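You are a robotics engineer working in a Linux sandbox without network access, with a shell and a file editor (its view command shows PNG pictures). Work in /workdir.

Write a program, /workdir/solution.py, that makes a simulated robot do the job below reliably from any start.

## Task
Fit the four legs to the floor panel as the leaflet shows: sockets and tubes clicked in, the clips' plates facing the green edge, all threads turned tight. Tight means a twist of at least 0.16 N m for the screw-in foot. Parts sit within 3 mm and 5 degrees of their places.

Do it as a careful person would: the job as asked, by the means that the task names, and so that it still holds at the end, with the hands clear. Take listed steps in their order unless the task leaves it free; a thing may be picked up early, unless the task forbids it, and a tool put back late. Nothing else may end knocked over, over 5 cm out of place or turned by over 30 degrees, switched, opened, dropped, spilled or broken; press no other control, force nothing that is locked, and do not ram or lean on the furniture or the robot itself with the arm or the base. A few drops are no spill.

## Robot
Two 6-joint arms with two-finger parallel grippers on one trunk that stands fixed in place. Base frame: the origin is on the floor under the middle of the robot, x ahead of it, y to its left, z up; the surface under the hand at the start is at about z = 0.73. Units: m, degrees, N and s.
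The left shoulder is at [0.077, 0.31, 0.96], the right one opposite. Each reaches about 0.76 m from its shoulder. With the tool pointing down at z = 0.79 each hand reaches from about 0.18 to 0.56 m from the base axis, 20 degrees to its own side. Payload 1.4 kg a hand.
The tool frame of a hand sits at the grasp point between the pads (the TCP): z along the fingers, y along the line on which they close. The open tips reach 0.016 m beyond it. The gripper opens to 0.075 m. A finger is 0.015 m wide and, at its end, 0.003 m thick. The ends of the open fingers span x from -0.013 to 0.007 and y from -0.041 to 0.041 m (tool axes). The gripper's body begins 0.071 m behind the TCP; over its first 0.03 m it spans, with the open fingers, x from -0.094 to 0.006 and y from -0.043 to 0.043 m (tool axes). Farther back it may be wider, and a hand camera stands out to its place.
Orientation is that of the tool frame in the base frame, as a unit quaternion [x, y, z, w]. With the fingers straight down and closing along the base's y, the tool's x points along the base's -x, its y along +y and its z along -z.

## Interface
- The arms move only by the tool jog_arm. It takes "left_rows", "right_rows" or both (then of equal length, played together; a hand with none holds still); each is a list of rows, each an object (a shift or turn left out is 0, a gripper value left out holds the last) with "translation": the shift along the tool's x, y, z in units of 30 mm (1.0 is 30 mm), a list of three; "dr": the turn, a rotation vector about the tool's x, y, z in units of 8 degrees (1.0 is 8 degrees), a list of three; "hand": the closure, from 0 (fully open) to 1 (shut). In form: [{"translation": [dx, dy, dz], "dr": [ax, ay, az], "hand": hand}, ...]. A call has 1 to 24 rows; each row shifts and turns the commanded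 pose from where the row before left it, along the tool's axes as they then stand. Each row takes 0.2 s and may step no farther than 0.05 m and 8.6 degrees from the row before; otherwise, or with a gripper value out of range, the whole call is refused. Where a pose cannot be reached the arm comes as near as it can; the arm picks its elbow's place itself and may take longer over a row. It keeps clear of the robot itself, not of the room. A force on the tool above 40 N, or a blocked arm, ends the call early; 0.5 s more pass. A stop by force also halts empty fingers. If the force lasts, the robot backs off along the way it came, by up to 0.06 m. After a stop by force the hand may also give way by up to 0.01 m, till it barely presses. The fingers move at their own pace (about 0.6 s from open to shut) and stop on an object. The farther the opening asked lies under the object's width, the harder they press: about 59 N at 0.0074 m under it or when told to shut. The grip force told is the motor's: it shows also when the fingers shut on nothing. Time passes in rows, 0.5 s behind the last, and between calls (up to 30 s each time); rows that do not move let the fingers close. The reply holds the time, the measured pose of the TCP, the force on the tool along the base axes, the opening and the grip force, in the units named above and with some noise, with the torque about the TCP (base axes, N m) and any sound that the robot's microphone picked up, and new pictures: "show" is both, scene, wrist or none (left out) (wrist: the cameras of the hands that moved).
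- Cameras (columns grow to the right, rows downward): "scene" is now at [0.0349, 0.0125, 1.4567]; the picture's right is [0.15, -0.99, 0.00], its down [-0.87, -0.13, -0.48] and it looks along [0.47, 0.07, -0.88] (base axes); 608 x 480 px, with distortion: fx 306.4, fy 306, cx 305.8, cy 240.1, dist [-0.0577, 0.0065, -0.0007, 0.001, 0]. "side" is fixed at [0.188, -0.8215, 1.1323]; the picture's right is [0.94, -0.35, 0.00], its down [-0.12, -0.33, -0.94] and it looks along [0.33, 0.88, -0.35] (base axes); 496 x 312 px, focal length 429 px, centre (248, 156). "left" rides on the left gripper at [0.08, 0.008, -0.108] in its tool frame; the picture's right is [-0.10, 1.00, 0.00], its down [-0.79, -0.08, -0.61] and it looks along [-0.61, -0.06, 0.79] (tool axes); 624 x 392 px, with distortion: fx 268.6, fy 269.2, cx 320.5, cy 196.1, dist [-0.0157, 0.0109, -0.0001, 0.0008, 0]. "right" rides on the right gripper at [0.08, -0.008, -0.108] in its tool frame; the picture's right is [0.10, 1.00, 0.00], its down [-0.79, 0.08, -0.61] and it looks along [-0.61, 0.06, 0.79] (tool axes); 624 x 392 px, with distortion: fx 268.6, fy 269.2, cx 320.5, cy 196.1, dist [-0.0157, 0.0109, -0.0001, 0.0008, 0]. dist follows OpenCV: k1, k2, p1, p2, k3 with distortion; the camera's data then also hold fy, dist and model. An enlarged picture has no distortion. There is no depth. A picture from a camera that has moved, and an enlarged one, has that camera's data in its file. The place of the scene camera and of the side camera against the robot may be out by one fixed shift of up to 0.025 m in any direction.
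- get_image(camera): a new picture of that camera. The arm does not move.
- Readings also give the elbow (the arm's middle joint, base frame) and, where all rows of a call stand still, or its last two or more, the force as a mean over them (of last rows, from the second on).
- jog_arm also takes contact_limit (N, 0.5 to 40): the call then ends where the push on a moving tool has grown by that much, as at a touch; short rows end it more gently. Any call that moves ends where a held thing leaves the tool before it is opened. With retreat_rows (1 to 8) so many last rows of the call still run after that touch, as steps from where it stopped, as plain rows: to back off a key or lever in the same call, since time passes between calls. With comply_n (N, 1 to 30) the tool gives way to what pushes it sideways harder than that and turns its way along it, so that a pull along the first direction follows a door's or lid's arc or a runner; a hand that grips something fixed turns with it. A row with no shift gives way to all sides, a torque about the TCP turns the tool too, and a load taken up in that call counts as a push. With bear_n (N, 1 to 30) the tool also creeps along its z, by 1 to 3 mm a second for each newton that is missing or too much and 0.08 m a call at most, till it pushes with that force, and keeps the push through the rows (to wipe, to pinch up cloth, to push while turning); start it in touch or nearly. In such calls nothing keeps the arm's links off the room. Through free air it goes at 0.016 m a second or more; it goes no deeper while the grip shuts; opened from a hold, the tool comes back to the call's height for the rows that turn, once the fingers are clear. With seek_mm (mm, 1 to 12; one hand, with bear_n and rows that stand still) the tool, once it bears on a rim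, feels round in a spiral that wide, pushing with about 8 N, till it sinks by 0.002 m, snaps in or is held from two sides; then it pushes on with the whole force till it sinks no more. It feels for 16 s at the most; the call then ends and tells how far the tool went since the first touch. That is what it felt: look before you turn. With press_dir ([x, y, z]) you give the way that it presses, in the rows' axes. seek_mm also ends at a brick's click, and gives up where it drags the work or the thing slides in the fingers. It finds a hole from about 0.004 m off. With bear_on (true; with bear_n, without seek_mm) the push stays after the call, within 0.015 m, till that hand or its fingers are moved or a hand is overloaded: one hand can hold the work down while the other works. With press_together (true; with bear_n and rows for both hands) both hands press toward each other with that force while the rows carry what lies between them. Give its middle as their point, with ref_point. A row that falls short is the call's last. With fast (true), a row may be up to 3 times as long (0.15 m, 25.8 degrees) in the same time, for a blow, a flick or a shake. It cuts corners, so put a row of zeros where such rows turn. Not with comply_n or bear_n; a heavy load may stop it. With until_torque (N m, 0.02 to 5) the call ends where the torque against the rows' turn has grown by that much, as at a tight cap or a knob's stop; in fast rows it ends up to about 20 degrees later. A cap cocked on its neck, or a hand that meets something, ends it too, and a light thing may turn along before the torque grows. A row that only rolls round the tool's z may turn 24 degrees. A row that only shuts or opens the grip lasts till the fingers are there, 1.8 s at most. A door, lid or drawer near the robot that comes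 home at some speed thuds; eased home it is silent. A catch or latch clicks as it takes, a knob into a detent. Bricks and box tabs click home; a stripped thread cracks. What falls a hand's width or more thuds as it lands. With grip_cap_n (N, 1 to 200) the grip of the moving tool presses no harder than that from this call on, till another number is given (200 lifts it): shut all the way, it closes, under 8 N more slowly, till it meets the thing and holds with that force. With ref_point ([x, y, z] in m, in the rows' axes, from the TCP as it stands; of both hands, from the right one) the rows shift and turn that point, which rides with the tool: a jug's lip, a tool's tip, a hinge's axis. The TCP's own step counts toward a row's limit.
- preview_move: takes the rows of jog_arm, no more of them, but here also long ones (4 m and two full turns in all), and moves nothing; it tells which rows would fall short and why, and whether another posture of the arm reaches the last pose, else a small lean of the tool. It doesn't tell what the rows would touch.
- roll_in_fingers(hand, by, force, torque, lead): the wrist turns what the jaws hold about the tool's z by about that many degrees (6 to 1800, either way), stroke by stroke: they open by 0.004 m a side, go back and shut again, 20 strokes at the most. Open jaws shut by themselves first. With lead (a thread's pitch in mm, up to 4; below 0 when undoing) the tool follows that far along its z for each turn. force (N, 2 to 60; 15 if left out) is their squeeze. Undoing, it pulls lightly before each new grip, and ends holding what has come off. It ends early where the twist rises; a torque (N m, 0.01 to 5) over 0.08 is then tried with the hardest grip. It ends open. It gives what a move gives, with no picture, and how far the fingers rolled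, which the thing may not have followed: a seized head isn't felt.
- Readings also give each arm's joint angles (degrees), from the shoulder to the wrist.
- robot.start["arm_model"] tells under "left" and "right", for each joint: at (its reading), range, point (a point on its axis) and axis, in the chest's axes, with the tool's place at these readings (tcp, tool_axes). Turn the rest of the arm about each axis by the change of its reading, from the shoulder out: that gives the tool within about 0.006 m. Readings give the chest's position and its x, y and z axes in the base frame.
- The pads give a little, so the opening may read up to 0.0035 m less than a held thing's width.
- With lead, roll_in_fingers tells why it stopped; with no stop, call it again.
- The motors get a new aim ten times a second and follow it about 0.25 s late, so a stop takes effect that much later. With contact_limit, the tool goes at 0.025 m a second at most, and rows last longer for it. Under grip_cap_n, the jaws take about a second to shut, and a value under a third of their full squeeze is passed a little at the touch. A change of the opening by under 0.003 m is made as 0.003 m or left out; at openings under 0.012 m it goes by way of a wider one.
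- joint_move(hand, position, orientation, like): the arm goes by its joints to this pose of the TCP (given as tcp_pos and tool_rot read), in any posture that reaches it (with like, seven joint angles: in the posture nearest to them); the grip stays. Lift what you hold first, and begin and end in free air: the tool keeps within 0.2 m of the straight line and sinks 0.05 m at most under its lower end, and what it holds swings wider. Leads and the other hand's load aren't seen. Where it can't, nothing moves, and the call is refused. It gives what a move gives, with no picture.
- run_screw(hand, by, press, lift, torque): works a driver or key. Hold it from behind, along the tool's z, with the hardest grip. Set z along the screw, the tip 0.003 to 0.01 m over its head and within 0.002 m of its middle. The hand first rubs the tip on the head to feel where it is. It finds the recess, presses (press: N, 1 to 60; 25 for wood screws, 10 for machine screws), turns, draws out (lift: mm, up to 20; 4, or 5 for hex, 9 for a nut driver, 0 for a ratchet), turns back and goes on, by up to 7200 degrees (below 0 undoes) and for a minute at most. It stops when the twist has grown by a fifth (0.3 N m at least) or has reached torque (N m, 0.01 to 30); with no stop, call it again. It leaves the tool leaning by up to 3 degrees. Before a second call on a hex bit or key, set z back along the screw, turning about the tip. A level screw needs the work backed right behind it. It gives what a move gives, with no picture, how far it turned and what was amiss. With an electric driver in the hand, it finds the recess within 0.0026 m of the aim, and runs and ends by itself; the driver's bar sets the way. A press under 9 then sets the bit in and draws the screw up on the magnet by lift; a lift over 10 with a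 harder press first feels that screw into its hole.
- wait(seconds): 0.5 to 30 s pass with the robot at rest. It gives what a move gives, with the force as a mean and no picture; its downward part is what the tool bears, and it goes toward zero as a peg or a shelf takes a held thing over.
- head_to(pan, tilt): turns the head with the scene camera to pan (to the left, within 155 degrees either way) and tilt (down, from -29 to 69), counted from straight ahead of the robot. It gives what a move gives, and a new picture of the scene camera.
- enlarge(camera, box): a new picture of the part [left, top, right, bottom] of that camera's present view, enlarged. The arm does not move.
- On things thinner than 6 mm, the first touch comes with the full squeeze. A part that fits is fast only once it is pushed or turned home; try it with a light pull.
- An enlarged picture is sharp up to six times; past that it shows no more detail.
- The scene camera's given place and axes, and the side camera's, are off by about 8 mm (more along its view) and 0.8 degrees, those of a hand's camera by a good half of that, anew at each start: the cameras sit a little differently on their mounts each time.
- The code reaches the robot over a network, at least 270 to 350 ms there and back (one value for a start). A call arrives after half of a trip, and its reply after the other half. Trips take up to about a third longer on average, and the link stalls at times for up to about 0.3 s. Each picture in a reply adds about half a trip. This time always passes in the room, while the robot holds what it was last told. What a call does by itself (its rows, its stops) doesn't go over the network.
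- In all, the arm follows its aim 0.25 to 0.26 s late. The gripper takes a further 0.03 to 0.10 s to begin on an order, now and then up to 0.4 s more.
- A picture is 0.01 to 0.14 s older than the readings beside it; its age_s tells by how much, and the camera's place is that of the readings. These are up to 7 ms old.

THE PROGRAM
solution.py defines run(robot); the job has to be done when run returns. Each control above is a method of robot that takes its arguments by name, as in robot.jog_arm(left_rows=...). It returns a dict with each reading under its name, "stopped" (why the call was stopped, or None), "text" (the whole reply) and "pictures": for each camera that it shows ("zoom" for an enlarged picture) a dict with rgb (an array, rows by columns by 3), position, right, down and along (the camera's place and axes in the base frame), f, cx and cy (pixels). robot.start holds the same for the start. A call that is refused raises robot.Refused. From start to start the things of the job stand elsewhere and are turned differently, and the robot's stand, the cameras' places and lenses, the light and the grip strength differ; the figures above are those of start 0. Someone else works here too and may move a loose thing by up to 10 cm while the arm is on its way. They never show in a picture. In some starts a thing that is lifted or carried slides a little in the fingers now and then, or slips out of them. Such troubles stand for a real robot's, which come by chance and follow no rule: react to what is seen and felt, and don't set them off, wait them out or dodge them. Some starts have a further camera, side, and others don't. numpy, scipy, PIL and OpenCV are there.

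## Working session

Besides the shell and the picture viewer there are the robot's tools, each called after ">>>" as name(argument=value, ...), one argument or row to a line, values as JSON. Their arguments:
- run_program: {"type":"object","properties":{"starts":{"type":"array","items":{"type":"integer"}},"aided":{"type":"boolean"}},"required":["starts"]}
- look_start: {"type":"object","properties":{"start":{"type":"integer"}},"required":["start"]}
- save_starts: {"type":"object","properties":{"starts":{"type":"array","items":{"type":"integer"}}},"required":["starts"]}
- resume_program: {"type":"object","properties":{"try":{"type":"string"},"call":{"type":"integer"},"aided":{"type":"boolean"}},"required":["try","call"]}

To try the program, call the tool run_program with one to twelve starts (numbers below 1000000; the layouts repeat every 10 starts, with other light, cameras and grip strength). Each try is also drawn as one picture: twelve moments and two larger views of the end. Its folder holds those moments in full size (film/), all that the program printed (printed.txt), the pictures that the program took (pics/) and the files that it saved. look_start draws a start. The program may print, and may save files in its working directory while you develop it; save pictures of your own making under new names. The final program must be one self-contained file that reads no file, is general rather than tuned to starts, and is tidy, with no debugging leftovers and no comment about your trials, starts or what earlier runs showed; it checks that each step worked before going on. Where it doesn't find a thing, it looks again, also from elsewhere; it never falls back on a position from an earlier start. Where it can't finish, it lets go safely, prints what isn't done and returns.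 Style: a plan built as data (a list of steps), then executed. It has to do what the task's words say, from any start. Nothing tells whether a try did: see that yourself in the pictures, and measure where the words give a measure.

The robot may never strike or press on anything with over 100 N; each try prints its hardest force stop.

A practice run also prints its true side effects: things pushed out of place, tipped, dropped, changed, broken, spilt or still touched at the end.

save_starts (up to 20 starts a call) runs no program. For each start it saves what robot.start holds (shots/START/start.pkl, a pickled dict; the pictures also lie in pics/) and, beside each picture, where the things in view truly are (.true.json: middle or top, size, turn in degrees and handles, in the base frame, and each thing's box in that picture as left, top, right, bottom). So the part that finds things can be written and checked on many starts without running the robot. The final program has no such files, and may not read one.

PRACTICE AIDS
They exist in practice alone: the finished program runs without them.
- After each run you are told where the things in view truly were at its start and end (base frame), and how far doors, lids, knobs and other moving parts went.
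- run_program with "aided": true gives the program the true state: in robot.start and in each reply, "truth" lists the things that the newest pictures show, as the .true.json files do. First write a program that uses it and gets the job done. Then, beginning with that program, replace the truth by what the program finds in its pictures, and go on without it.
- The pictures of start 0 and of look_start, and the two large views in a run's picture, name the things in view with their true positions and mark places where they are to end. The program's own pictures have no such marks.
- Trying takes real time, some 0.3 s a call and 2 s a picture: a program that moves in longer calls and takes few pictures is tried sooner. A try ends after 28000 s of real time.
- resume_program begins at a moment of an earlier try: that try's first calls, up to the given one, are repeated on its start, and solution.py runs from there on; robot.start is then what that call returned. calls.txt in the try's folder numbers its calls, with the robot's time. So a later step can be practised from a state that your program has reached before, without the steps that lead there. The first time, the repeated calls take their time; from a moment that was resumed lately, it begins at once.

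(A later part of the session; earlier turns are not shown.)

```bash
cd /workdir && cat src/f_move.py
```

```text
# --------------------------------------------------------------------------------------
# Getting about and looking
# --------------------------------------------------------------------------------------

def park_joints(side):
    azimuth = -MIRROR[side] * 80 * DEG
    return solve_joints(side, pose(tool_axes(azimuth, 10 * DEG), ARM_BASE[side] + heading(azimuth) * 0.28 + EZ * 0.04))[0]


HEAD_LOOKS = ((0, 58), (14, 52), (-14, 64))         # pan, tilt
CLOSE_REACHES = np.array([4, 2.5, 1.5, 1, 0.7]) * MM


def gap_between(centres, radii, others, other_radii):
    gaps = norm(centres[..., :, None, :] - others[..., None, :, :], axis=-1) - radii[:, None] - other_radii
    return gaps.min((-1, -2))


class Cell:
    """The robot at its bench: both arms, the head's camera and what is known of the parts."""

    def __init__(self, robot):
        self.robot = robot
        self.arms = {side: Arm(robot, side, np.eye(4)) for side in SIDES}
        self.bench = None
        self.head_frame = None                      # the base frame in the board's frame, as the head's camera has it
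        self.random = np.random.default_rng(0)

    def other(self, arm):
        return self.arms[SIDES[arm.side == SIDES[0]]]

    # ---- ways through free air

    def _way(self, arm, corners_, width):
        """Samples a path through joint angles; returns them, the gap at each and the motion between them."""
        path = [corners_[0][None]]
        for a, b in zip(corners_, corners_[1:]):
            path.append(np.linspace(a, b, int(abs(b - a).max() / (5 * DEG)) + 3)[1:])
        path = np.concatenate(path)
        centres, radii = arm.balls(path, width)
        gaps = self.bench.gap(centres, radii)
        others, other_radii = self.other(arm).balls(self.other(arm).q)
        if norm(centres[:, -10:, None] - others[-10:], axis=-1).min() < 0.45:
            gaps = np.minimum(gaps, gap_between(centres, radii, others, other_radii))
        return path, gaps, norm(np.diff(centres, axis=0), axis=-1).max(1)

    def route(self, arm, q, width):
        """The quickest clear path to joint angles q, in rows that are the shorter the closer things are."""
        def raised(joints):
            T = arm.model.tool(joints)
            inward = unit((apply(arm.model.base, ARM_BASE[arm.side]) - T[:3, 3]) * [1, 1, 0])
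            moves = [EZ * 0.05, EZ * 0.11, EZ * 0.05 + inward * 0.04, EZ * 0.12 + inward * 0.07, -T[:3, 2] * 0.07]
            options, room = arm.model.joints(pose(p=np.array(moves)) @ T)
            return [[]] + [[option] for option in options[room > 3 * DEG]]

        ups, downs = raised(arm.goal), raised(q)
        high = np.array([(arm.goal[0] + q[0]) / 2, 5 * DEG, 85 * DEG, 55 * DEG, 0, (arm.goal[5] + q[5]) / 2])
        rounds = [[[]], [a + b for a, b in zip(ups[1:], downs[1:])], [a + b for a in ups for b in downs],
                  [a + [high] + b for a in ups for b in downs]]
        best = (np.inf, None, None, 0)
        for vias in rounds:
            for via in vias:
                path, gaps, moves = self._way(arm, [arm.goal, *via, q], width)
                travelled = np.concatenate([[0], np.cumsum(moves)])
                needed = np.minimum(np.minimum(gaps[0] + 0.25 * travelled, gaps[-1] + 0.25 * (travelled[-1] - travelled)), 0.02)
                lack = max(0, (needed - 3 * MM - gaps).max())
                times = np.concatenate([[0], np.cumsum(moves / np.clip(np.minimum(gaps[1:], gaps[:-1]), 0.012, 0.055))])
                cost = times[-1] + 3000 * lack
                if cost < best[0] and (lack == 0 or gaps[1:-1].min() > min(gaps[0], gaps[-1], 6 * MM) - MM):
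                    best = (cost, path, times, lack)
            if best[1] is not None and best[3] == 0:
                break
        _, path, times, _ = best
        if path is None:
            raise Trouble(f"no clear way for the {arm.side} arm")
        ticks = np.linspace(0, times[-1], int(times[-1]) + 2)
        ticks = np.concatenate([ticks[1:-1], [ticks[-1] - 0.3 * ticks[1]], ticks[-1:]])
        return np.stack([np.interp(ticks, times, column) for column in path.T], 1)

    def travel(self, arm, q, opening=None, **options):
        if abs(q - arm.goal).max() > 20 * DEG:
            arm.model.local = np.eye(4)
        path = self.route(arm, q, None if opening is None else max(arm.width, opening))
        arm.opening = arm.opening if opening is None else opening
        arm.follow(path, **options)

    def travel_to(self, arm, T, **options):
        self.park(self.other(arm))
        q, room = arm.model.joints(T)
        if room < 0:
            raise Trouble(f"the {arm.side} arm cannot reach that far")
        self.travel(arm, q, **options)

    def park(self, arm):
        q = park_joints(arm.side)
        if abs(arm.goal - q).max() > DEG:
            self.travel(arm, q, rest=0)
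        if not arm.in_step:
            arm.jump(q)

    # ---- the hands' cameras

    def hide_hand(self, view, arm):
        """Hides the hand that carries the view's camera."""
        tool = view.camera @ inverse(arm.model.lens())
        view.hide([apply(tool, piece) for piece in hand_pieces(arm.width)], int(view.focal[0] / 130) + 1)
        return view

    def hide_parts(self, view, keep=(), within=np.inf):
        """Hides the parts that are within so far of the camera, but for those to keep."""
        for part in self.bench.parts:
            ahead = (part.middle - view.eye) @ view.camera[:3, 2]
            if part not in keep and ahead > 0.05 and norm(part.middle - view.eye) < within:
                view.hide(part.pieces, int(view.focal[0] * (3 if part.state == "held" else 1.5) * MM / ahead) + 1)
        return view

    def wrist_view(self, arm):
        if arm.picture is None:
            arm.send([arm.aim] * 2, show=True)
        if arm.held and arm.held.state == "held":
            arm.held.pose = arm.tool @ arm.grip
        return self.hide_hand(View(arm.picture, arm.model.camera(arm.q)), arm)

    def close_view(self, arm, part):
        """An enlarged picture of a part from the hand's camera."""
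        view = self.wrist_view(arm)
        pixels = view.project(apply(part.pose, part.shape.points))
        low, high = pixels.min(0), pixels.max(0)
        half = view.size * np.clip(((high - low) / view.size).max() * 1.5, 1 / 6, 1) / 2
        middle = np.clip((low + high) / 2, half, view.size - half)
        box = np.round(np.concatenate([middle - half, middle + half])).astype(int).tolist()
        return self.hide_hand(View(self.robot.enlarge(camera=arm.side, box=box)["pictures"]["zoom"], view.camera), arm)

    def fix_mount(self, arm):
        """Finds the camera's true place on the hand from the outline of the open fingers."""
        view = View(arm.picture, arm.model.mount)
        fits = [fit(Fingers(arm.width), view, pose(p=view.camera[:3, 2] * depth), spread(0.005, 0.45), (16, 10, 6, 3, 2),
                    pivot=view.eye, in_pixels=True, expected=np.eye(4)) for depth in (0, -0.008, 0.008)]
        best = max(fits, key=lambda found: found.edges.support)
        if best.edges.support > 0.72:
            arm.model.learn_mount(inverse(best.pose) @ arm.model.mount, spread(0.4 * MM, 3.0))
        return best.edges.support > 0.72

    def fix(self, arm, leg=None):
        """Corrects where the hand is from the woodwork in its picture, and from what stands on the given leg.

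        Returns whether that worked.
        """
        bench, view = self.bench, self.wrist_view(arm)
        pivot = apply(arm.tool, EZ * 0.04)
        doubt = arm.model.doubt(arm.q, pivot)
        size = np.sqrt(np.trace(doubt[:3, :3])) + 0.15 * np.sqrt(np.trace(doubt[3:, 3:]))
        standing = [part for part in bench.parts if part.leg == leg and part.state == "fitted" and part.kind in ("socket", "tube")]
        landmarks = []
        if standing:
            own_view = self.hide_parts(view.copy(), standing, norm(standing[0].middle - view.eye) + 0.01)
            landmarks = [(own_view, LEG if len(standing) > 1 else SHAPES["socket"], shift(*LEG_PLACES[leg], PANEL_TOP))]
        self.hide_parts(view)
        near, wide = (8, 5, 3, 2), (16, 12, 8, 5, 3, 2)
        for far_off, play, reaches in ((size > 0.012, 0.5 * MM, wide if size > 0.005 else near), (False, 4 * MM, wide), (True, 4 * MM, wide)):
            trial = view.copy()
            if far_off:
                doubt = doubt + spread(0.007, 1)
                search_camera(trial, bench.panel, pivot, np.sqrt(doubt[0, 0]), np.sqrt(doubt[3, 3]) / DEG)
            panel, covariance, fixed, top = locate_camera(trial, bench.panel, pivot, 4 * doubt + spread(0.002, 0.5), play, reaches, landmarks)
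            if fixed.hit.sum() + top.hit.sum() > 30 and all(len(edges.hit) < 25 or edges.support > 0.45 for edges in (fixed, top)):
                arm.model.learn(arm.q, trial.camera, pivot, covariance)
                bench.move_panel(panel)
                return True
        return False

    def sight(self, arm, part):
        """Finds a part's exact pose with the hand's camera. Returns whether it is about where it was thought to be."""
        view = self.hide_parts(self.close_view(arm, part), [part], norm(part.middle - arm.model.camera(arm.q)[:3, 3]))
        doubt = spread([0.003, 0.003, 0.0015], [3, 3, 10]) if part.leg is None else spread([0.001, 0.001, 0.003], [2, 2, 6])
        found = fit(part.shape, view, part.pose, doubt, CLOSE_REACHES)
        if part.kind == "tube" and part.leg is None:
            turned = fit(part.shape, view, found.pose @ END_FOR_END, doubt, CLOSE_REACHES[2:])
            if turned.edges.share(CREASE, STRIPE) > found.edges.share(CREASE, STRIPE) + 0.15:
                found = turned
        if found.edges.support < 0.45:
            return False
        change, part.pose = mismatch(part.pose, found.pose, part.middle), found.pose
        return norm(change[:3]) < 0.009 and norm(change[3:]) < 12 * DEG

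    def look_in_hand(self, arm):
        """Finds how the held part lies in the fingers. Returns how far its leading end has shifted."""
        part, before = arm.held, arm.grip
        view = self.close_view(arm, part)
        view.camera = arm.model.lens()
        found = fit(part.shape, view, before, spread([0.003, 0.001, 0.003], [1.5, 5, 3]), CLOSE_REACHES, PAD)
        if found.edges.support < 0.7:
            slides = corners((-0.006, 0, 0.006), (-0.006, 0, 0.006), np.arange(-24, 25, 12) * DEG)
            starts = [turned_about(before, PAD, np.array([x, 0, z, 0, turn, 0])) for x, z, turn in slides]
            starts.sort(key=lambda T: -fit(part.shape, view, T, spread([0.003, 0.001, 0.003], [1, 6, 3]), CLOSE_REACHES[:2], PAD).edges.support)
            others = [fit(part.shape, view, T, spread([0.004, 0.001, 0.004], [1.5, 8, 5]), [4 * MM, *CLOSE_REACHES], PAD) for T in starts[:4]]
            best = max(others, key=lambda other: other.edges.support)
            found = best if best.edges.support > found.edges.support + 0.08 else found
        if found.edges.support < 0.4:
            raise Trouble(f"the {part.kind} is not to be made out in the fingers")
        arm.grip = found.pose
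        tip = EZ * SEATS[part.kind].tip
        return norm(apply(arm.grip, tip) - apply(before, tip))

    def look_down(self, arm, x, y, lean=0, turn=0, tilt=0, reach=None):
        """Holds the open hand over the bench, toward the place x, y, and takes a picture."""
        shoulder = apply(arm.model.base, ARM_BASE[arm.side])
        toward, m = np.array([x, y]) - shoulder[:2], -MIRROR[arm.side]
        azimuth = np.arctan2(toward[1], toward[0])
        axes = tool_axes(azimuth, lean * DEG) @ rot(EX * m * tilt * DEG) @ rot(EZ * m * turn * DEG)
        place = shoulder + heading(azimuth) * (reach or np.clip(norm(toward), 0.3, 0.45)) - EZ * 0.025
        self.travel_to(arm, pose(axes, place), opening=OPEN, show=True, rest=3)

    def calibrate(self, arm):
        """Shows the board to the hand's camera from several postures."""
        mounted = False
        for y, reach, lean, turn, tilt in ((0.2, 0.37, 0, 0, 0), (0.05, 0.42, 5, -60, 20), (0.25, 0.40, 5, 60, -15),
                                           (0.05, 0.48, 25, 0, 0), (0.3, 0.36, -10, -20, 10), (0.15, 0.4, 0, 30, 0)):
            if not mounted or len(arm.model.fixes) < 4:
                self.look_down(arm, 0, -MIRROR[arm.side] * y, lean, turn, tilt, reach)
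                mounted = mounted or self.fix_mount(arm)
                self.fix(arm)
        if len(arm.model.fixes) < 2:
            raise Trouble(f"the {arm.side} hand's camera cannot make out the board")
        self.bench.base = nudged(arm.model.base, arm.model.x[:6])

    # ---- the head's camera

    def find_board(self):
        for side, arm in self.arms.items():
            arm.jump(park_joints(side))
        for pan, tilt in HEAD_LOOKS:
            picture = self.robot.head_to(pan=pan, tilt=tilt)["pictures"]["scene"]
            view = View(picture, stated_camera(picture))
            board = search_board(view)
            if board is None:
                continue
            view.camera = inverse(board) @ view.camera
            if locate_camera(view, np.eye(4), EZ * 0.75, spread(0.02, 2), 0.002, (5, 3, 2))[2].support > 0.35:
                self.head_frame = view.camera @ inverse(stated_camera(picture))
                board = inverse(self.head_frame)
                base = inverse(pose(rot(EZ * np.arctan2(board[1, 0], board[0, 0])), apply(board, EZ * 0.75) * [1, 1, 0]))
                self.bench = Bench(base)
                for arm in self.arms.values():
                    arm.model.base = base
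                return
        raise Trouble("the kit's board is not to be seen")

    def head_view(self, pan, tilt):
        """A sharp view of the whole bench, put together from enlarged pictures; it also tells where the panel lies."""
        bench, picture = self.bench, self.robot.head_to(pan=pan, tilt=tilt)["pictures"]["scene"]
        overview = View(picture, self.head_frame @ stated_camera(picture))
        locate_camera(overview, bench.panel, EZ * 0.75, spread(0.008, 1), 0.002, (6, 4, 3, 2))
        zone = overview.project(corners((TABLE[0], 0.235), TABLE[2:4], (TABLE_TOP, 0.775)))
        low, high = np.maximum(zone.min(0), 0), np.minimum(zone.max(0), overview.size)
        size = overview.size / 4.8
        xs, ys = (np.linspace(a, b - n, int(np.ceil((b - a - 8) / (n - 8)))) for a, b, n in zip(low, high, size))
        boxes = [np.round([x, y, x + size[0], y + size[1]]).astype(int).tolist() for x, y in itertools.product(xs, ys)]
        view = stitched(overview, [self.robot.enlarge(camera="scene", box=box)["pictures"]["zoom"] for box in boxes])
        for start in (bench.panel, search_panel(view)):
            trial = self.hide_parts(view.copy())
            panel, _, fixed, top = locate_camera(trial, start, EZ * 0.75, spread(0.004, 0.4), 0.006, (18, 10, 6, 3, 2))
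            if min(fixed.support, top.support) > 0.45:
                bench.move_panel(panel)
                return view.copy(camera=trial.camera)
        raise Trouble("the panel is not to be made out")

    # ---- taking stock

    def check_legs(self, view):
        """Sees what is on each leg, save for sockets and tubes that have clicked in."""
        bench, finder = self.bench, Finder(view.copy(), self.bench.panel)
        for kind, leg in reversed(ORDER):
            part, carrier = bench.on_leg(kind, leg), SEATS[kind].carrier
            if (carrier is None or bench.fitted(carrier, leg)) and not (kind in ("socket", "tube") and bench.fitted(kind, leg)):
                guess = finder.seated(kind, bench.seat(kind, leg))
                if guess.score > (0.4 if part else 0.6):
                    if part is None:
                        part = Part(kind, guess.pose, "placed", leg)
                        bench.parts.append(part)
                    part.pose = guess.pose
                    part.state = part.state if bench.looks_home(part) else "placed"
                elif part and part.state != "fitted":
                    bench.parts.remove(part)
            if bench.on_leg(kind, leg):
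                finder.claim(SHAPES[kind], bench.on_leg(kind, leg).pose)

    def search(self, view):
        """Adds the parts that are missing and show in the view."""
        finder = Finder(view, self.bench.panel)
        for part in self.bench.parts:
            if (part.middle - view.eye) @ view.camera[:3, 2] > 0.05:
                finder.claim(part.shape, part.pose)
        for guess in sorted(finder.search(), key=lambda g: -g.score):
            if self.bench.missing(guess.kind) > 0:
                self.bench.parts.append(Part(guess.kind, guess.pose))

    def survey(self):
        """Takes stock of the bench anew with the head's camera, turning the head for what is missing."""
        bench, seen = self.bench, False
        for arm in self.arms.values():
            self.park(arm)
        for pan, tilt in HEAD_LOOKS:
            if not seen or any(bench.missing(kind) > 0 for kind in SEATS):
                try:
                    view = self.head_view(pan, tilt)
                except Trouble:
                    continue
                if not seen:
                    bench.parts = [part for part in bench.parts if part.state != "loose"]
                    self.check_legs(view)
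                self.search(view)
                seen = True
        if not seen:
            raise Trouble("the panel is not to be made out")

    def sweep(self, kind):
        """Looks for a missing part from close by, with the hands' cameras."""
        for arm, y, (x, lean) in itertools.product(self.arms.values(), (0.08, 0.28, 0.48), ((-0.2, -15), (0.05, 5))):
            if not self.bench.loose(kind):
                self.look_down(arm, x, -MIRROR[arm.side] * y, lean)
                self.fix(arm)
                self.search(self.wrist_view(arm))
```

```bash
cd /workdir && cat src/g_plan.py src/h_work.py
```

```text
# --------------------------------------------------------------------------------------
# Choosing grasps, and resting places where one grasp cannot do it all
# --------------------------------------------------------------------------------------

STAND_OFF = 0.048                                   # the hand looks at a part from this far back
HOVER = 0.018                                       # and at a leg with the part this far above it
MOST_DEFLECTION = 20 * DEG                          # of a joint, in a short push
MOVE_COST = 10.0
ENTRIES = [(room * MM, shift(0, aside * MM, -short * MM), cost) for room, aside, short, cost in (
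    (7, 0, 0, 0), (4, 0, 0, 1), (4, 0, 4, 1.8), (4, 3, 0, 2), (4, -3, 0, 2), (4, 7, 0, 4), (4, -7, 0, 4))]


@dataclass
class Grasp:
    """The tool's pose in a part's frame. On a round part it may be spun about the part's axis."""
    tool: np.ndarray
    width: float
    cost: float = 0.0
    seats: bool = True                              # whether the part can be put on its leg with it

    @property
    def lean(self):
        """From along the part's axis; above zero the hand's camera sees the part's side."""
        return np.arctan2(-self.tool[2, 0], -self.tool[2, 2])


def grasps_of(kind, *groups):
    """The grasps at each (place in mm, width, cost, seats, leans, azimuths) in which the hand clears the part."""
    shape, grasps = SHAPES[kind], []
    for place, width, cost, seats, leans, azimuths in groups:
        for lean, azimuth in itertools.product(leans, azimuths):
            tool = pose(tool_axes(azimuth * DEG, lean * DEG), np.array(place) * MM) @ shift(*-PAD)
            spread_out, shut = hand_balls((width + 14) * MM), hand_balls(width * MM)
            way_in = np.array([tool @ shift(0, 0, -back) for back in np.linspace(0, STAND_OFF, 13)])
            if ((shape.distance(apply(way_in, spread_out[:, :3])) - spread_out[:, 3]).min() > 0.8 * MM
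                    and (shape.distance(apply(tool, shut[:, :3])) - shut[:, 3]).min() > -0.8 * MM):
                grasps.append(Grasp(tool, width * MM, cost, seats))
    return grasps


ALL_LEANS = [*range(-170, -60, 10), *range(-60, 60, 5), *range(60, 181, 10)]
RING_AZIMUTHS = [base + turn for base in (0, 180) for turn in (0, -20, 20, -38, 38)]
GRASPS = {
    "socket": grasps_of("socket", ((0, 0, 20), 41, 0, True, ALL_LEANS, [0]), ((0, 0, 2), 56, 3, False, ALL_LEANS, [0])),
    "tube": grasps_of("tube", *(((0, 0, z), 32, cost, z > 40, ALL_LEANS, [0])
                                for z, cost in ((20, 0.3), (34, 0.2), (48, 0.2), (62, 0.1), (77, 0), (85, 0.5)))),
    "foot": grasps_of("foot", *(((0, 0, z), width, cost, z > 0, ALL_LEANS, [0])
                                for z, width, cost in ((9, 46.5, 0), (2, 46.5, 0.3), (14, 46.5, 0.3), (-16, 19.4, 0.5)))),
    "clip": grasps_of("clip", ((0, 0, 15), 39.8, 0, True, (-10, 0, 10), RING_AZIMUTHS),
                      ((0, 0, 17), 39.8, 0.2, True, (-35, -22, 22, 32, 40, 46), RING_AZIMUTHS),
                      ((0, 0, 9), 39.8, 1, False, range(-130, 131, 20), (0, 180)),
                      *(((-9, y, 17), 49.5, 2, False, (-110, -90, -70, -35, -20, 0, 20, 32, 40, 46, 70, 90, 110), (90, -90))
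                        for y in (-12, 12))),
}


def spins_of(kind, step):
    return pose(rot(np.arange(0, 360, step)[:, None] * DEG * EZ)) if SHAPES[kind].round else np.eye(4)[None]


def torque_per_newton(side, q):
    """The joint torques that press straight down at the TCP."""
    return -jacobian(side, q)[..., 2, :]


def firmest_push(side, q):
    return MOST_DEFLECTION / abs(torque_per_newton(side, q) / STIFFNESS).max(-1)


def weigh_entries(bench, arm, tools, width, part, lift):
    """For each tool pose, the cost of getting the fingers there and away again, and the entry that does it best.

    An entry is the room left for each finger and an offset of the hand. A loose part may be taken less deeply or
    off its middle, and a lying tube rolls aside.
    """
    loose = part is not None and part.state == "loose"
    count = 7 if loose and part.kind == "tube" and abs(part.pose[2, 2]) < 0.3 else 5 if loose else 2
    costs, chosen = np.full(len(tools), np.inf), np.zeros(len(tools), int)
    unsettled = np.arange(len(tools))
    for number, (room, offset, cost) in enumerate(ENTRIES[:count]):
        unsettled = unsettled[costs[unsettled] > cost + 0.3]
        if len(unsettled):
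            at = tools[unsettled] @ offset
            way = [at @ shift(0, 0, -back) for back in (0, 0.018, STAND_OFF)] + [shift(0, 0, up) @ at for up in (lift / 2, lift)]
            q, joint_room = arm.model.joints(np.array(way))
            centres, radii = arm.balls(q, width + 2 * room, loaded=False)
            gap = bench.gap(centres, radii + np.clip(0.3 * radii - 0.5 * MM, 0, 5 * MM), [part], 0.008).min(0)
            joint_room = joint_room.min(0)
            reached = joint_room > 2 * DEG
            cramped = np.maximum(1.25 - gap / (4 * MM), 0) ** 2 + np.maximum(1.25 - joint_room / (8 * DEG), 0) ** 2
            total = np.where(reached & (gap > 0.7 * MM), cost + 3 * cramped, np.inf)
            chosen[unsettled[total < costs[unsettled]]] = number
            costs[unsettled] = np.minimum(costs[unsettled], total)
            unsettled = unsettled[reached & (gap > -0.012)]
    return costs, chosen


class Options:
    """What it costs each arm to take or leave a part at one pose, with each grasp and spin.

    The costs start out hopeful; check() adds what it takes to keep clear of the things round about.
    """

    def __init__(self, bench, kind, place, grasps, arms, part=None, seated=False, step=15):
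        self.bench, self.place, self.grasps, self.arms, self.part = bench, place, grasps, arms, part
        self.lift = 0.0 if seated and part else SEATS[kind].depth + HOVER if seated else 0.04
        tools = (place @ spins_of(kind, step))[None] @ np.array([grasp.tool for grasp in grasps])[:, None]
        lean = angle(tools[..., :3, 2], -EZ)
        extremes = np.array([[89, 0, -122], [-76, 0, -84], [-3, 10, 0], [-3, -10, 0]]) * MM
        lowest = (apply(tools, extremes)[..., 2] - [0.02, 0.02, 0, 0]).min(-1)
        usable = (lean < 80 * DEG) & (lowest > TABLE_TOP + 0.003)
        own = np.array([grasp.cost for grasp in grasps])[:, None] + (3 if seated else 1.2) * (lean / (45 * DEG)) ** 2
        if seated:
            usable &= np.array([grasp.seats for grasp in grasps])[:, None]
            own += np.array([2.0 * (-58 * DEG < grasp.lean < -18 * DEG) for grasp in grasps])[:, None]
        self.tools, self.costs = tools, np.full((len(arms),) + lean.shape, np.inf)
        for costs, arm in zip(self.costs, arms):
            q, room = arm.model.joints(tools[usable])
            cost = np.where(room > 3.5 * DEG, own[usable] + 3 * np.maximum(1 - room / (16 * DEG), 0) ** 2, np.inf)
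            cost += 0.5 * (q[:, 5] / 1.5) ** 2 + 0.5 * q[:, 4] ** 2
            if seated and kind in ("socket", "tube"):
                reached = np.isfinite(cost)
                cost[reached] += np.clip((40 - firmest_push(arm.side, q[reached])) / 3, 0, 20 if part else 5)
            costs[usable] = cost
        self.cost = self.costs.min(-1)
        self.checked = ~np.isfinite(self.cost)

    def check(self, a, g):
        if not self.checked[a, g]:
            costs = self.costs[a, g]
            spins = np.flatnonzero(np.isfinite(costs))
            costs[spins] += weigh_entries(self.bench, self.arms[a], self.tools[g, spins], self.grasps[g].width, self.part, self.lift)[0]
            self.cost[a, g], self.checked[a, g] = costs.min(), True

    def best(self, bias=0.0):
        """The arm, grasp and tool pose that cost least, with a bias for each."""
        while True:
            total = self.costs + bias
            a, g, spin = np.unravel_index(total.argmin(), total.shape)
            if not np.isfinite(total[a, g, spin]):
                raise Trouble("the hand has no room for that grasp")
            if self.checked[a, g]:
                return self.arms[a], self.grasps[g], self.tools[g, spin]
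            self.check(a, g)


def resting_places(bench, kind, lying):
    """Poses, spread over the flat and free places of the board and the panel, at which a part can be set down."""
    shape = SHAPES[kind]
    reach = 0.055 if lying and kind == "tube" else 0.034 if lying or kind == "clip" else 0.02
    places = corners(np.arange(-0.15, 0.171, 0.02), np.arange(-0.42, 0.421, 0.02), [0])
    under = ground(places[:, None] + np.concatenate([circle(r, 0, 20) for r in (reach, reach / 2, 0)]), bench.panel, holes=True)
    round_about = ground(places[:, None] + circle(max(reach, 0.035) + 0.01, 0), bench.panel)
    places[:, 2] = under[:, -1]
    places = places[(np.ptp(under, axis=1) == 0) & (round_about.max(1) <= places[:, 2])]
    free = bench.gap(places[:, None] + EZ * 0.025, np.zeros(1), (), 0.1, woodwork=False)
    merit = np.where(free > shape.radius * (lying or kind != "tube") + 0.025, free + 2 * (places[:, 2] - BOARD_TOP), -np.inf)
    if kind == "clip":
        axes = spun(EY * -90, 6) if lying else spun(EX * 0, 8)
    else:
        axes = tilted(({"socket": 109, "tube": 90, "foot": 93}[kind], 8)) if lying else tilted((0, 1))
    poses = []
    for _ in range(12 if len(axes) > 1 else 30):
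        if not np.isfinite(merit.max(initial=-np.inf)):
            break
        place = places[merit.argmax()]
        merit[norm(places - place, axis=1) < (0.09 if len(axes) > 1 else 0.05)] = -np.inf
        poses += [pose(R, place - R @ shape.middle * [1, 1, 0] - EZ * (shape.points @ R[2]).min()) for R in axes]
    return poses


@dataclass
class Move:
    part: Part
    arm: Arm
    grasp: Grasp
    place: np.ndarray                               # where it is set down on the way; None: it goes to its leg
    cost: float


def cheapest_chain(sources, stations, goal, bias, direct):
    """The first move of the cheapest way, by up to three moves, from a source over stations to the goal."""
    stops, count = sources + stations + [goal], len(sources)
    table = np.array([stop.cost.ravel() for stop in stops], np.float32) + np.float32(bias / 2)
    hops = np.array([(table + row).min(1) for row in table]) + MOVE_COST
    hops[:, :count] = np.inf
    np.fill_diagonal(hops, np.inf)
    hops[:count, -1] += 0 if direct else np.inf
    while True:
        to_go, onward = np.append(np.full(len(stops) - 1, np.inf), 0), []
        for _ in range(3):
            onward.append((hops + to_go).argmin(1))
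            to_go = np.append((hops + to_go).min(1)[:-1], 0)
        chain_ = [int(to_go[:count].argmin())]
        if not np.isfinite(to_go[chain_[0]]):
            return None
        while chain_[-1] < len(stops) - 1:
            chain_.append(onward.pop()[chain_[-1]])
        ways = [np.unravel_index((table[i] + table[j]).argmin(), goal.cost.shape) for i, j in zip(chain_, chain_[1:])]
        doubtful = [(i, way) for way, *ends in zip(ways, chain_, chain_[1:]) for i in ends if not stops[i].checked[way]]
        if not doubtful:
            first, second, (a, g) = stops[chain_[0]], stops[chain_[1]], ways[0]
            return Move(first.part, goal.arms[a], goal.grasps[g], None if second is goal else second.place, to_go[chain_[0]])
        for i, way in doubtful:
            stops[i].check(*way)
        for i in {i for i, _ in doubtful}:
            table[i] = stops[i].cost.ravel() + bias / 2
            least = (table + table[i]).min(1) + MOVE_COST
            hops[i], hops[:, i] = (np.where(np.isfinite(line), least, np.inf) for line in (hops[i], hops[:, i]))


def plan_move(cell, parts, leg, dither=0.0, now=None, then=None):
    """The next move that brings one of these parts, all of one kind, toward the leg; None where there is no way.

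    With a bench as it will be then, the part is only set down where it can wait. Dither varies the choice.
    """
    kind, arms, now = parts[0].kind, list(cell.arms.values()), now or cell.bench
    bench, grasps = then or now, GRASPS[kind]
    bias = cell.random.uniform(0, dither, len(arms) * len(grasps))
    sources = [Options(now, kind, part.pose, grasps, arms, part, step=10) for part in parts]
    for source in sources:
        source.costs += cell.random.uniform(0, dither)
        source.cost = source.costs.min(-1)
    goal = Options(bench, kind, bench.seat(kind, leg), grasps, arms, seated=True)
    stations, move = [], cheapest_chain(sources, [], goal, bias, not then)
    for lying, good_enough in ((False, 2.3 * MOVE_COST), (True, 3.8 * MOVE_COST)):
        if move is None or move.cost > good_enough + dither:
            stations += [Options(bench, kind, place, grasps, arms, step=20) for place in resting_places(bench, kind, lying)]
            move = cheapest_chain(sources, stations, goal, bias, not then)
    return move


def plan_making_room(cell):
    """A move that takes a part from where the legs, once they stand, would keep the hands from it."""
    bench = cell.bench
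    for part in bench.parts:
        if part.state == "loose" and norm(part.middle[:2] - LEG_PLACES, axis=1).min() < 0.2:
            then = bench.ahead(part.kind)
            if plan_move(cell, [part], LAST_LEG, now=then) is None:
                move = plan_move(cell, [part], LAST_LEG, then=then)
                if move:
                    return move
    return None


def plan_next(cell, kind, leg, dither):
    """The next move toward having a part of this kind on the leg, if need be one that clears a neighbour away."""
    bench, parts = cell.bench, cell.bench.loose(kind)
    if not parts:
        raise Trouble(f"no loose {kind} is to be seen")
    in_the_way = [part for part in parts if bench.on_panel(part)]
    move = (in_the_way and plan_move(cell, in_the_way, leg, dither)) or plan_move(cell, parts, leg, dither)
    places = np.array([part.middle for part in parts] + [bench.seat(kind, leg)[:3, 3]])
    apart = {other: norm(other.middle - places, axis=1).min() for other in bench.parts if other.state == "loose" and other.kind != kind}
    for other in sorted(apart, key=apart.get):
        if move is None and apart[other] < 0.16:
            move = plan_move(cell, [other], LAST_LEG, dither, then=bench.ahead(other.kind))
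    if move is None:
        raise Trouble(f"no {kind} can be brought to leg {leg + 1}")
    return move


def plan_rest(cell, arm):
    """The nearest place at which the held part can be set down as it lies in the fingers."""
    kind, grasp = arm.held.kind, Grasp(inverse(arm.grip), arm.width)
    for lying in (False, True):
        for place in sorted(resting_places(cell.bench, kind, lying), key=lambda T: norm(T[:3, 3] - arm.tool[:3, 3])):
            with contextlib.suppress(Trouble):
                Options(cell.bench, kind, place, [grasp], [arm]).best()
                return place
    raise Trouble(f"there is no place to set the {kind} down")


def plan_strokes(cell, foot):
    """The arm and grasp with which a foot on its leg is best turned, and the spins at which a stroke begins and ends."""
    step, seat = 5 * DEG, cell.bench.seat("foot", foot.leg)
    best = (-np.inf,)
    for arm, grasp in itertools.product(cell.arms.values(), GRASPS["foot"]):
        if grasp.cost == 0 and -11 * DEG < grasp.lean < 51 * DEG:
            tools = seat @ spins_of("foot", 5) @ grasp.tool
            q, room = arm.model.joints(np.array([tools, shift(0, 0, -0.01) @ tools, tools @ shift(0, 0, -0.03)]))
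            good = (room[:2].min(0) > 7 * DEG) & (room[2] > 2 * DEG) & (q[0, :, 2] > 30 * DEG)
            if good.any():
                centres, radii = arm.balls(q[1, good], grasp.width + 0.018, loaded=False)
                good[good] = cell.bench.gap(centres, radii, [foot], 0.012) > 4 * MM
            for first in np.flatnonzero(good):
                length = int(np.append(np.roll(good, -first)[:25], False).argmin()) - 1
                spanned = np.roll(q[0], -first, 0)[:length + 1]
                merit = length * step - 2 * abs(grasp.lean) - 0.2 * abs(spanned[:, 5]).max()
                if length * step > 20 * DEG and merit > best[0]:
                    best = (merit, arm, grasp, (first + length) * step, first * step)
    if len(best) == 1:
        raise Trouble(f"no hand has room to turn the foot of leg {foot.leg + 1}")
    return best[1:]


# --------------------------------------------------------------------------------------
# Handling the parts
# --------------------------------------------------------------------------------------

SECOND_TRIES = np.array([(0, 0), (0, 0), (1.5, 0), (-1.5, 0), (0, 1.5), (0, -1.5)]) * MM     # offsets at a hole
FIRMEST_PUSH = 37.0                                 # N
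TIGHT = 0.55                                        # N m: well over what is asked, well under what turns the panel


def stand_off(cell, arm, part, tool, opening):
    """Brings the open hand before a part and looks at it. Returns whether the part is where it was thought to be."""
    cell.travel_to(arm, tool @ shift(0, 0, -STAND_OFF), opening=min(opening, OPEN), show=True)
    cell.fix(arm, part.leg)
    before = part.pose
    if cell.sight(arm, part):
        return True
    if part.leg is not None:
        raise Trouble(f"the {part.kind} is not on leg {part.leg + 1} as it should be")
    if part.pose is before:
        cell.bench.parts.remove(part)
        cell.search(cell.wrist_view(arm))
        if cell.bench.missing(part.kind) > 0:
            raise Trouble(f"a {part.kind} is no longer where it was")
    return False


def reach_in(arm, tool, opening):
    arm.opening = min(opening, OPEN)
    arm.glide(tool @ shift(0, 0, -0.03))
    arm.settle(tool @ shift(0, 0, -0.03), within=1.2 * MM)
    arm.glide(tool, 0.008)
    arm.settle(tool, tries=1)


def check_width(arm, part, grasp):
    if abs(arm.width + 0.7 * MM - grasp.width) > 2.5 * MM:
        raise Trouble(f"the fingers have not shut on the {part.kind} as they should")


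def take(cell, arm, part, grasp):
    """Grips a part, and lifts it if it is loose. Returns False, with nothing touched, if the plan no longer fits."""
    bench, loose = cell.bench, part.leg is None
    options = Options(bench, part.kind, part.pose, [grasp], [arm], part, seated=not loose, step=5)
    hold = inverse(part.pose) @ options.best()[2]

    def entry():
        costs, chosen = weigh_entries(bench, arm, (part.pose @ hold)[None], grasp.width, part, options.lift)
        room, offset, _ = ENTRIES[chosen[0]]
        return part.pose @ hold @ offset, grasp.width + 2 * room, np.isfinite(costs[0])

    if not stand_off(cell, arm, part, *entry()[:2]):
        return False
    tool, opening, clear = entry()
    if not clear:
        return False
    reach_in(arm, tool, opening)
    left_over = mismatch(inverse(hold), inverse(arm.tool) @ part.pose, PAD)
    arm.grasp(0)
    check_width(arm, part, grasp)
    arm.held, arm.grip = part, turned_about(inverse(hold), PAD, left_over * [1, 0, 1, 0, 1, 0])
    if loose:
        part.state = "held"
        arm.rise(options.lift, rest=0)
    return True


def let_go(cell, arm):
    """Opens the fingers and draws them back."""
    part = arm.held
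    arm.relax()
    room = ENTRIES[weigh_entries(cell.bench, arm, arm.tool[None], arm.width, part, 0.0)[1][0]][0]
    if part.leg is None:
        part.pose, part.state = arm.tool @ arm.grip, "loose"
    arm.held = None
    arm.grasp(min(arm.width + 2 * room + MM, OPEN))
    arm.draw_back(STAND_OFF, rest=0)


def hover(cell, arm, place, height, leg=None):
    """Carries the held part to a height over its place and looks. Returns how the part is spun about its axis there."""
    kind = arm.held.kind
    for _ in range(3):
        grasp = Grasp(inverse(arm.grip), arm.width)
        tool = Options(cell.bench, kind, place, [grasp], [arm], seated=leg is not None, step=5).best()[2]
        spin = inverse(place) @ tool @ arm.grip
        cell.travel_to(arm, shift(0, 0, height) @ tool, show=True)
        slid = cell.look_in_hand(arm)
        cell.fix(arm, leg)
        if slid < 0.008:
            break
    return spin


def set_down(cell, arm, place):
    """Sets the held part down on a flat top."""
    spin = hover(cell, arm, place, 0.025)
    tool = place @ spin @ inverse(arm.grip)
    arm.glide(shift(0, 0, 0.006) @ tool, 0.008)
    arm.settle(shift(0, 0, 0.006) @ tool)
    arm.bear(shift(0, 0, -0.001) @ tool, apply(arm.grip, arm.held.shape.middle), 1.0)
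    let_go(cell, arm)


def insert(cell, arm, leg):
    """Puts the held part on its leg, as far as it slides in freely, and keeps hold of it."""
    bench, part = cell.bench, arm.held
    seat = SEATS[part.kind]
    arm.clicked = False
    for offset in SECOND_TRIES:
        spin = hover(cell, arm, bench.seat(part.kind, leg), seat.depth + HOVER, leg)

        def tool(height):
            return shift(*offset, height) @ bench.seat(part.kind, leg) @ spin @ inverse(arm.grip)

        arm.glide(tool(seat.depth + 0.006), 0.008, rest=0)
        arm.settle(tool(seat.depth - MM), apply(arm.grip, EZ * seat.tip), 0.8 * MM, above=0.006, tries=4)
        cell.look_in_hand(arm)
        if not cell.fix(arm, leg) and not offset.any():
            raise Trouble("the hand's camera cannot make out the panel")
        tip = apply(arm.grip, EZ * seat.tip)
        arm.settle(tool(seat.depth - MM), tip, 0.6 * MM, above=0.006, tries=5)
        arm.lower(tip, seat.height + seat.tip + seat.depth - 0.004)
        first = min(seat.depth, 0.022)
        arm.bear(tool(seat.depth - first), tip, 4.0)
        if apply(arm.tool, tip)[2] - seat.tip - seat.height < seat.depth - 0.65 * first:
            if first < seat.depth:
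                arm.bear(tool(0), tip, 2.0)
            if apply(arm.tool, tip)[2] - seat.tip - seat.height < 0.008:
                part.pose, part.state, part.leg = bench.seat(part.kind, leg) @ spin, "placed", leg
                return
        arm.bear(tool(seat.depth + 0.015), tip, 0.0)
    raise Trouble(f"the {part.kind} does not go onto leg {leg + 1}")


def carry_out(cell, move, leg):
    if take(cell, move.arm, move.part, move.grasp):
        if move.place is None:
            insert(cell, move.arm, leg)
        else:
            set_down(cell, move.arm, move.place)


def bring(cell, kind, leg, dither):
    """Sees to it that a part of this kind is on the leg. Returns it, and the arm that still holds it, if any."""
    for count in range(8):
        part = cell.bench.on_leg(kind, leg)
        if part:
            return part, next((arm for arm in cell.arms.values() if arm.held is part), None)
        cell.sweep(kind)
        carry_out(cell, plan_next(cell, kind, leg, dither + max(0, count - 2)), leg)
    raise Trouble(f"no {kind} has got to leg {leg + 1}")


def take_on_leg(cell, part, dither):
    """Grips a part that is on its leg, with the arm and grasp that suit best."""
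    for _ in range(3):
        options = Options(cell.bench, part.kind, part.pose, GRASPS[part.kind], list(cell.arms.values()), part, seated=True)
        arm, grasp, _ = options.best(cell.random.uniform(0, dither + 1e-9, options.cost.shape)[..., None])
        if take(cell, arm, part, grasp):
            return arm
    raise Trouble(f"no hand has room to grip the {part.kind} on leg {part.leg + 1}")


# --------------------------------------------------------------------------------------
# The steps of the leaflet
# --------------------------------------------------------------------------------------

def press_home(arm):
    """Pushes the held part down in short pushes, each harder than the last, till it clicks."""
    part = arm.held
    tip = apply(arm.grip, EZ * SEATS[part.kind].tip)
    give = abs(arm.bearing(tip) / STIFFNESS).max()
    steady, firmest = min(12.0, 7 * DEG / give), min(FIRMEST_PUSH, MOST_DEFLECTION / give)
    try:
        arm.push(tip, np.linspace(4, steady, 4))
        for force in np.linspace(steady, firmest, int((firmest - steady) / 3) + 2)[1:]:
            if not arm.clicked:
                arm.push(tip, [force, force, steady, steady])
    finally:
        if arm.clicked:
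            part.state = "fitted"
    arm.push(tip, np.linspace(steady, 0, 3))


def click_in(cell, kind, leg, dither):
    part, arm = bring(cell, kind, leg, dither)
    if arm:
        if arm.clicked or firmest_push(arm.side, arm.q) > 20:
            press_home(arm)
        let_go(cell, arm)
    if part.state != "fitted":
        arm = take_on_leg(cell, part, dither)
        arm.clicked = False
        press_home(arm)
        let_go(cell, arm)
    if part.state != "fitted":
        raise Trouble(f"the {kind} on leg {leg + 1} has not clicked")
    part.pose = cell.bench.seat(kind, leg)


def slide_on(cell, kind, leg, dither):
    """Slides a clip down its tube and turns its plate toward the green edge."""
    bench = cell.bench
    clip, arm = bring(cell, kind, leg, dither)
    for _ in range(6):
        if arm is None:
            arm = take_on_leg(cell, clip, dither)
            cell.look_in_hand(arm)
            turn_clip(cell, arm)
        let_go(cell, arm)
        cell.fix(arm, leg)
        if not cell.sight(arm, clip):
            raise Trouble(f"the clip is not on leg {leg + 1} as it should be")
        if bench.looks_home(clip):
            clip.state = "fitted"
            return
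        arm = None
    raise Trouble(f"the clip on leg {leg + 1} does not face the green edge")


def turn_clip(cell, arm):
    """Turns the held clip about its tube toward the green edge, as far as the hand can go."""
    bench, clip = cell.bench, arm.held
    clip.pose = arm.tool @ arm.grip
    askew = bench.askew(clip)
    poses = bench.seat("clip", clip.leg) @ pose(rot(np.linspace(askew, 0, int(abs(askew) / (4 * DEG)) + 2)[1:, None] * EZ))
    tools = poses @ inverse(arm.grip)
    clear = np.isfinite(weigh_entries(bench, arm, tools, arm.width, clip, 0.0)[0])
    count = int(np.append(clear, False).argmin())
    if count:
        arm.follow(arm.model.joints(tools[:count])[0])
        clip.pose = poses[count - 1]


def screw_in(cell, kind, leg, dither):
    """Turns a foot into its tube, stroke by stroke; long strokes at first, then short steps till the twist is felt."""
    bench = cell.bench
    foot, arm = bring(cell, kind, leg, dither)
    if arm:
        let_go(cell, arm)
    arm, grasp, first, last = plan_strokes(cell, foot)
    opening = grasp.width + 0.014

    def tool(spin, turned):
        sunk = THREAD_PITCH * min(turned, THREAD_TURN) / (2 * np.pi)
        return bench.seat(kind, leg) @ pose(rot(EZ * spin), -EZ * sunk) @ grasp.tool

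    def arc(start, end, screwing):
        spins = np.linspace(start, end, int(abs(end - start) / (7.5 * DEG)) + 2)[1:]
        return arm.model.joints(np.array([tool(spin, foot.turned + screwing * (start - spin)) for spin in spins]))[0]

    spin = (first + last) / 2
    stand_off(cell, arm, foot, tool(spin, foot.turned), opening)
    seen = (SEATS[kind].height - foot.pose[2, 3]) / THREAD_PITCH * 2 * np.pi
    foot.turned = np.clip(foot.turned, seen - 240 * DEG, max(seen, 0) + 240 * DEG)
    reach_in(arm, tool(spin, foot.turned), opening)
    arm.held, twist = foot, 0.0
    while foot.turned < THREAD_TURN + 540 * DEG:
        arm.grasp(0, 40)
        check_width(arm, foot, grasp)
        while spin > last + DEG and twist < TIGHT:
            along = (arm.model.joints(tool(spin - DEG, foot.turned))[0] - arm.model.joints(tool(spin, foot.turned))[0]) / DEG
            far = THREAD_TURN - 200 * DEG - foot.turned
            step = min(spin - last, max(far, 14 * DEG) if twist < 0.15 else min(4 * DEG, 0.5 / (STIFFNESS @ along ** 2)))
            arm.follow(arc(spin, spin - step, True), **({"until_torque": 0.7} if step > 15 * DEG else {}))
            spin, foot.turned = spin - step, foot.turned + step
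            twist = (STIFFNESS * (arm.goal - arm.q)) @ along
        if twist >= TIGHT:
            foot.pose, foot.state = tool(0, THREAD_TURN) @ inverse(grasp.tool), "fitted"
            let_go(cell, arm)
            return
        arm.grasp(opening)
        arm.follow(arc(spin, first, False))
        spin = first
    raise Trouble(f"the foot on leg {leg + 1} does not get tight")
```

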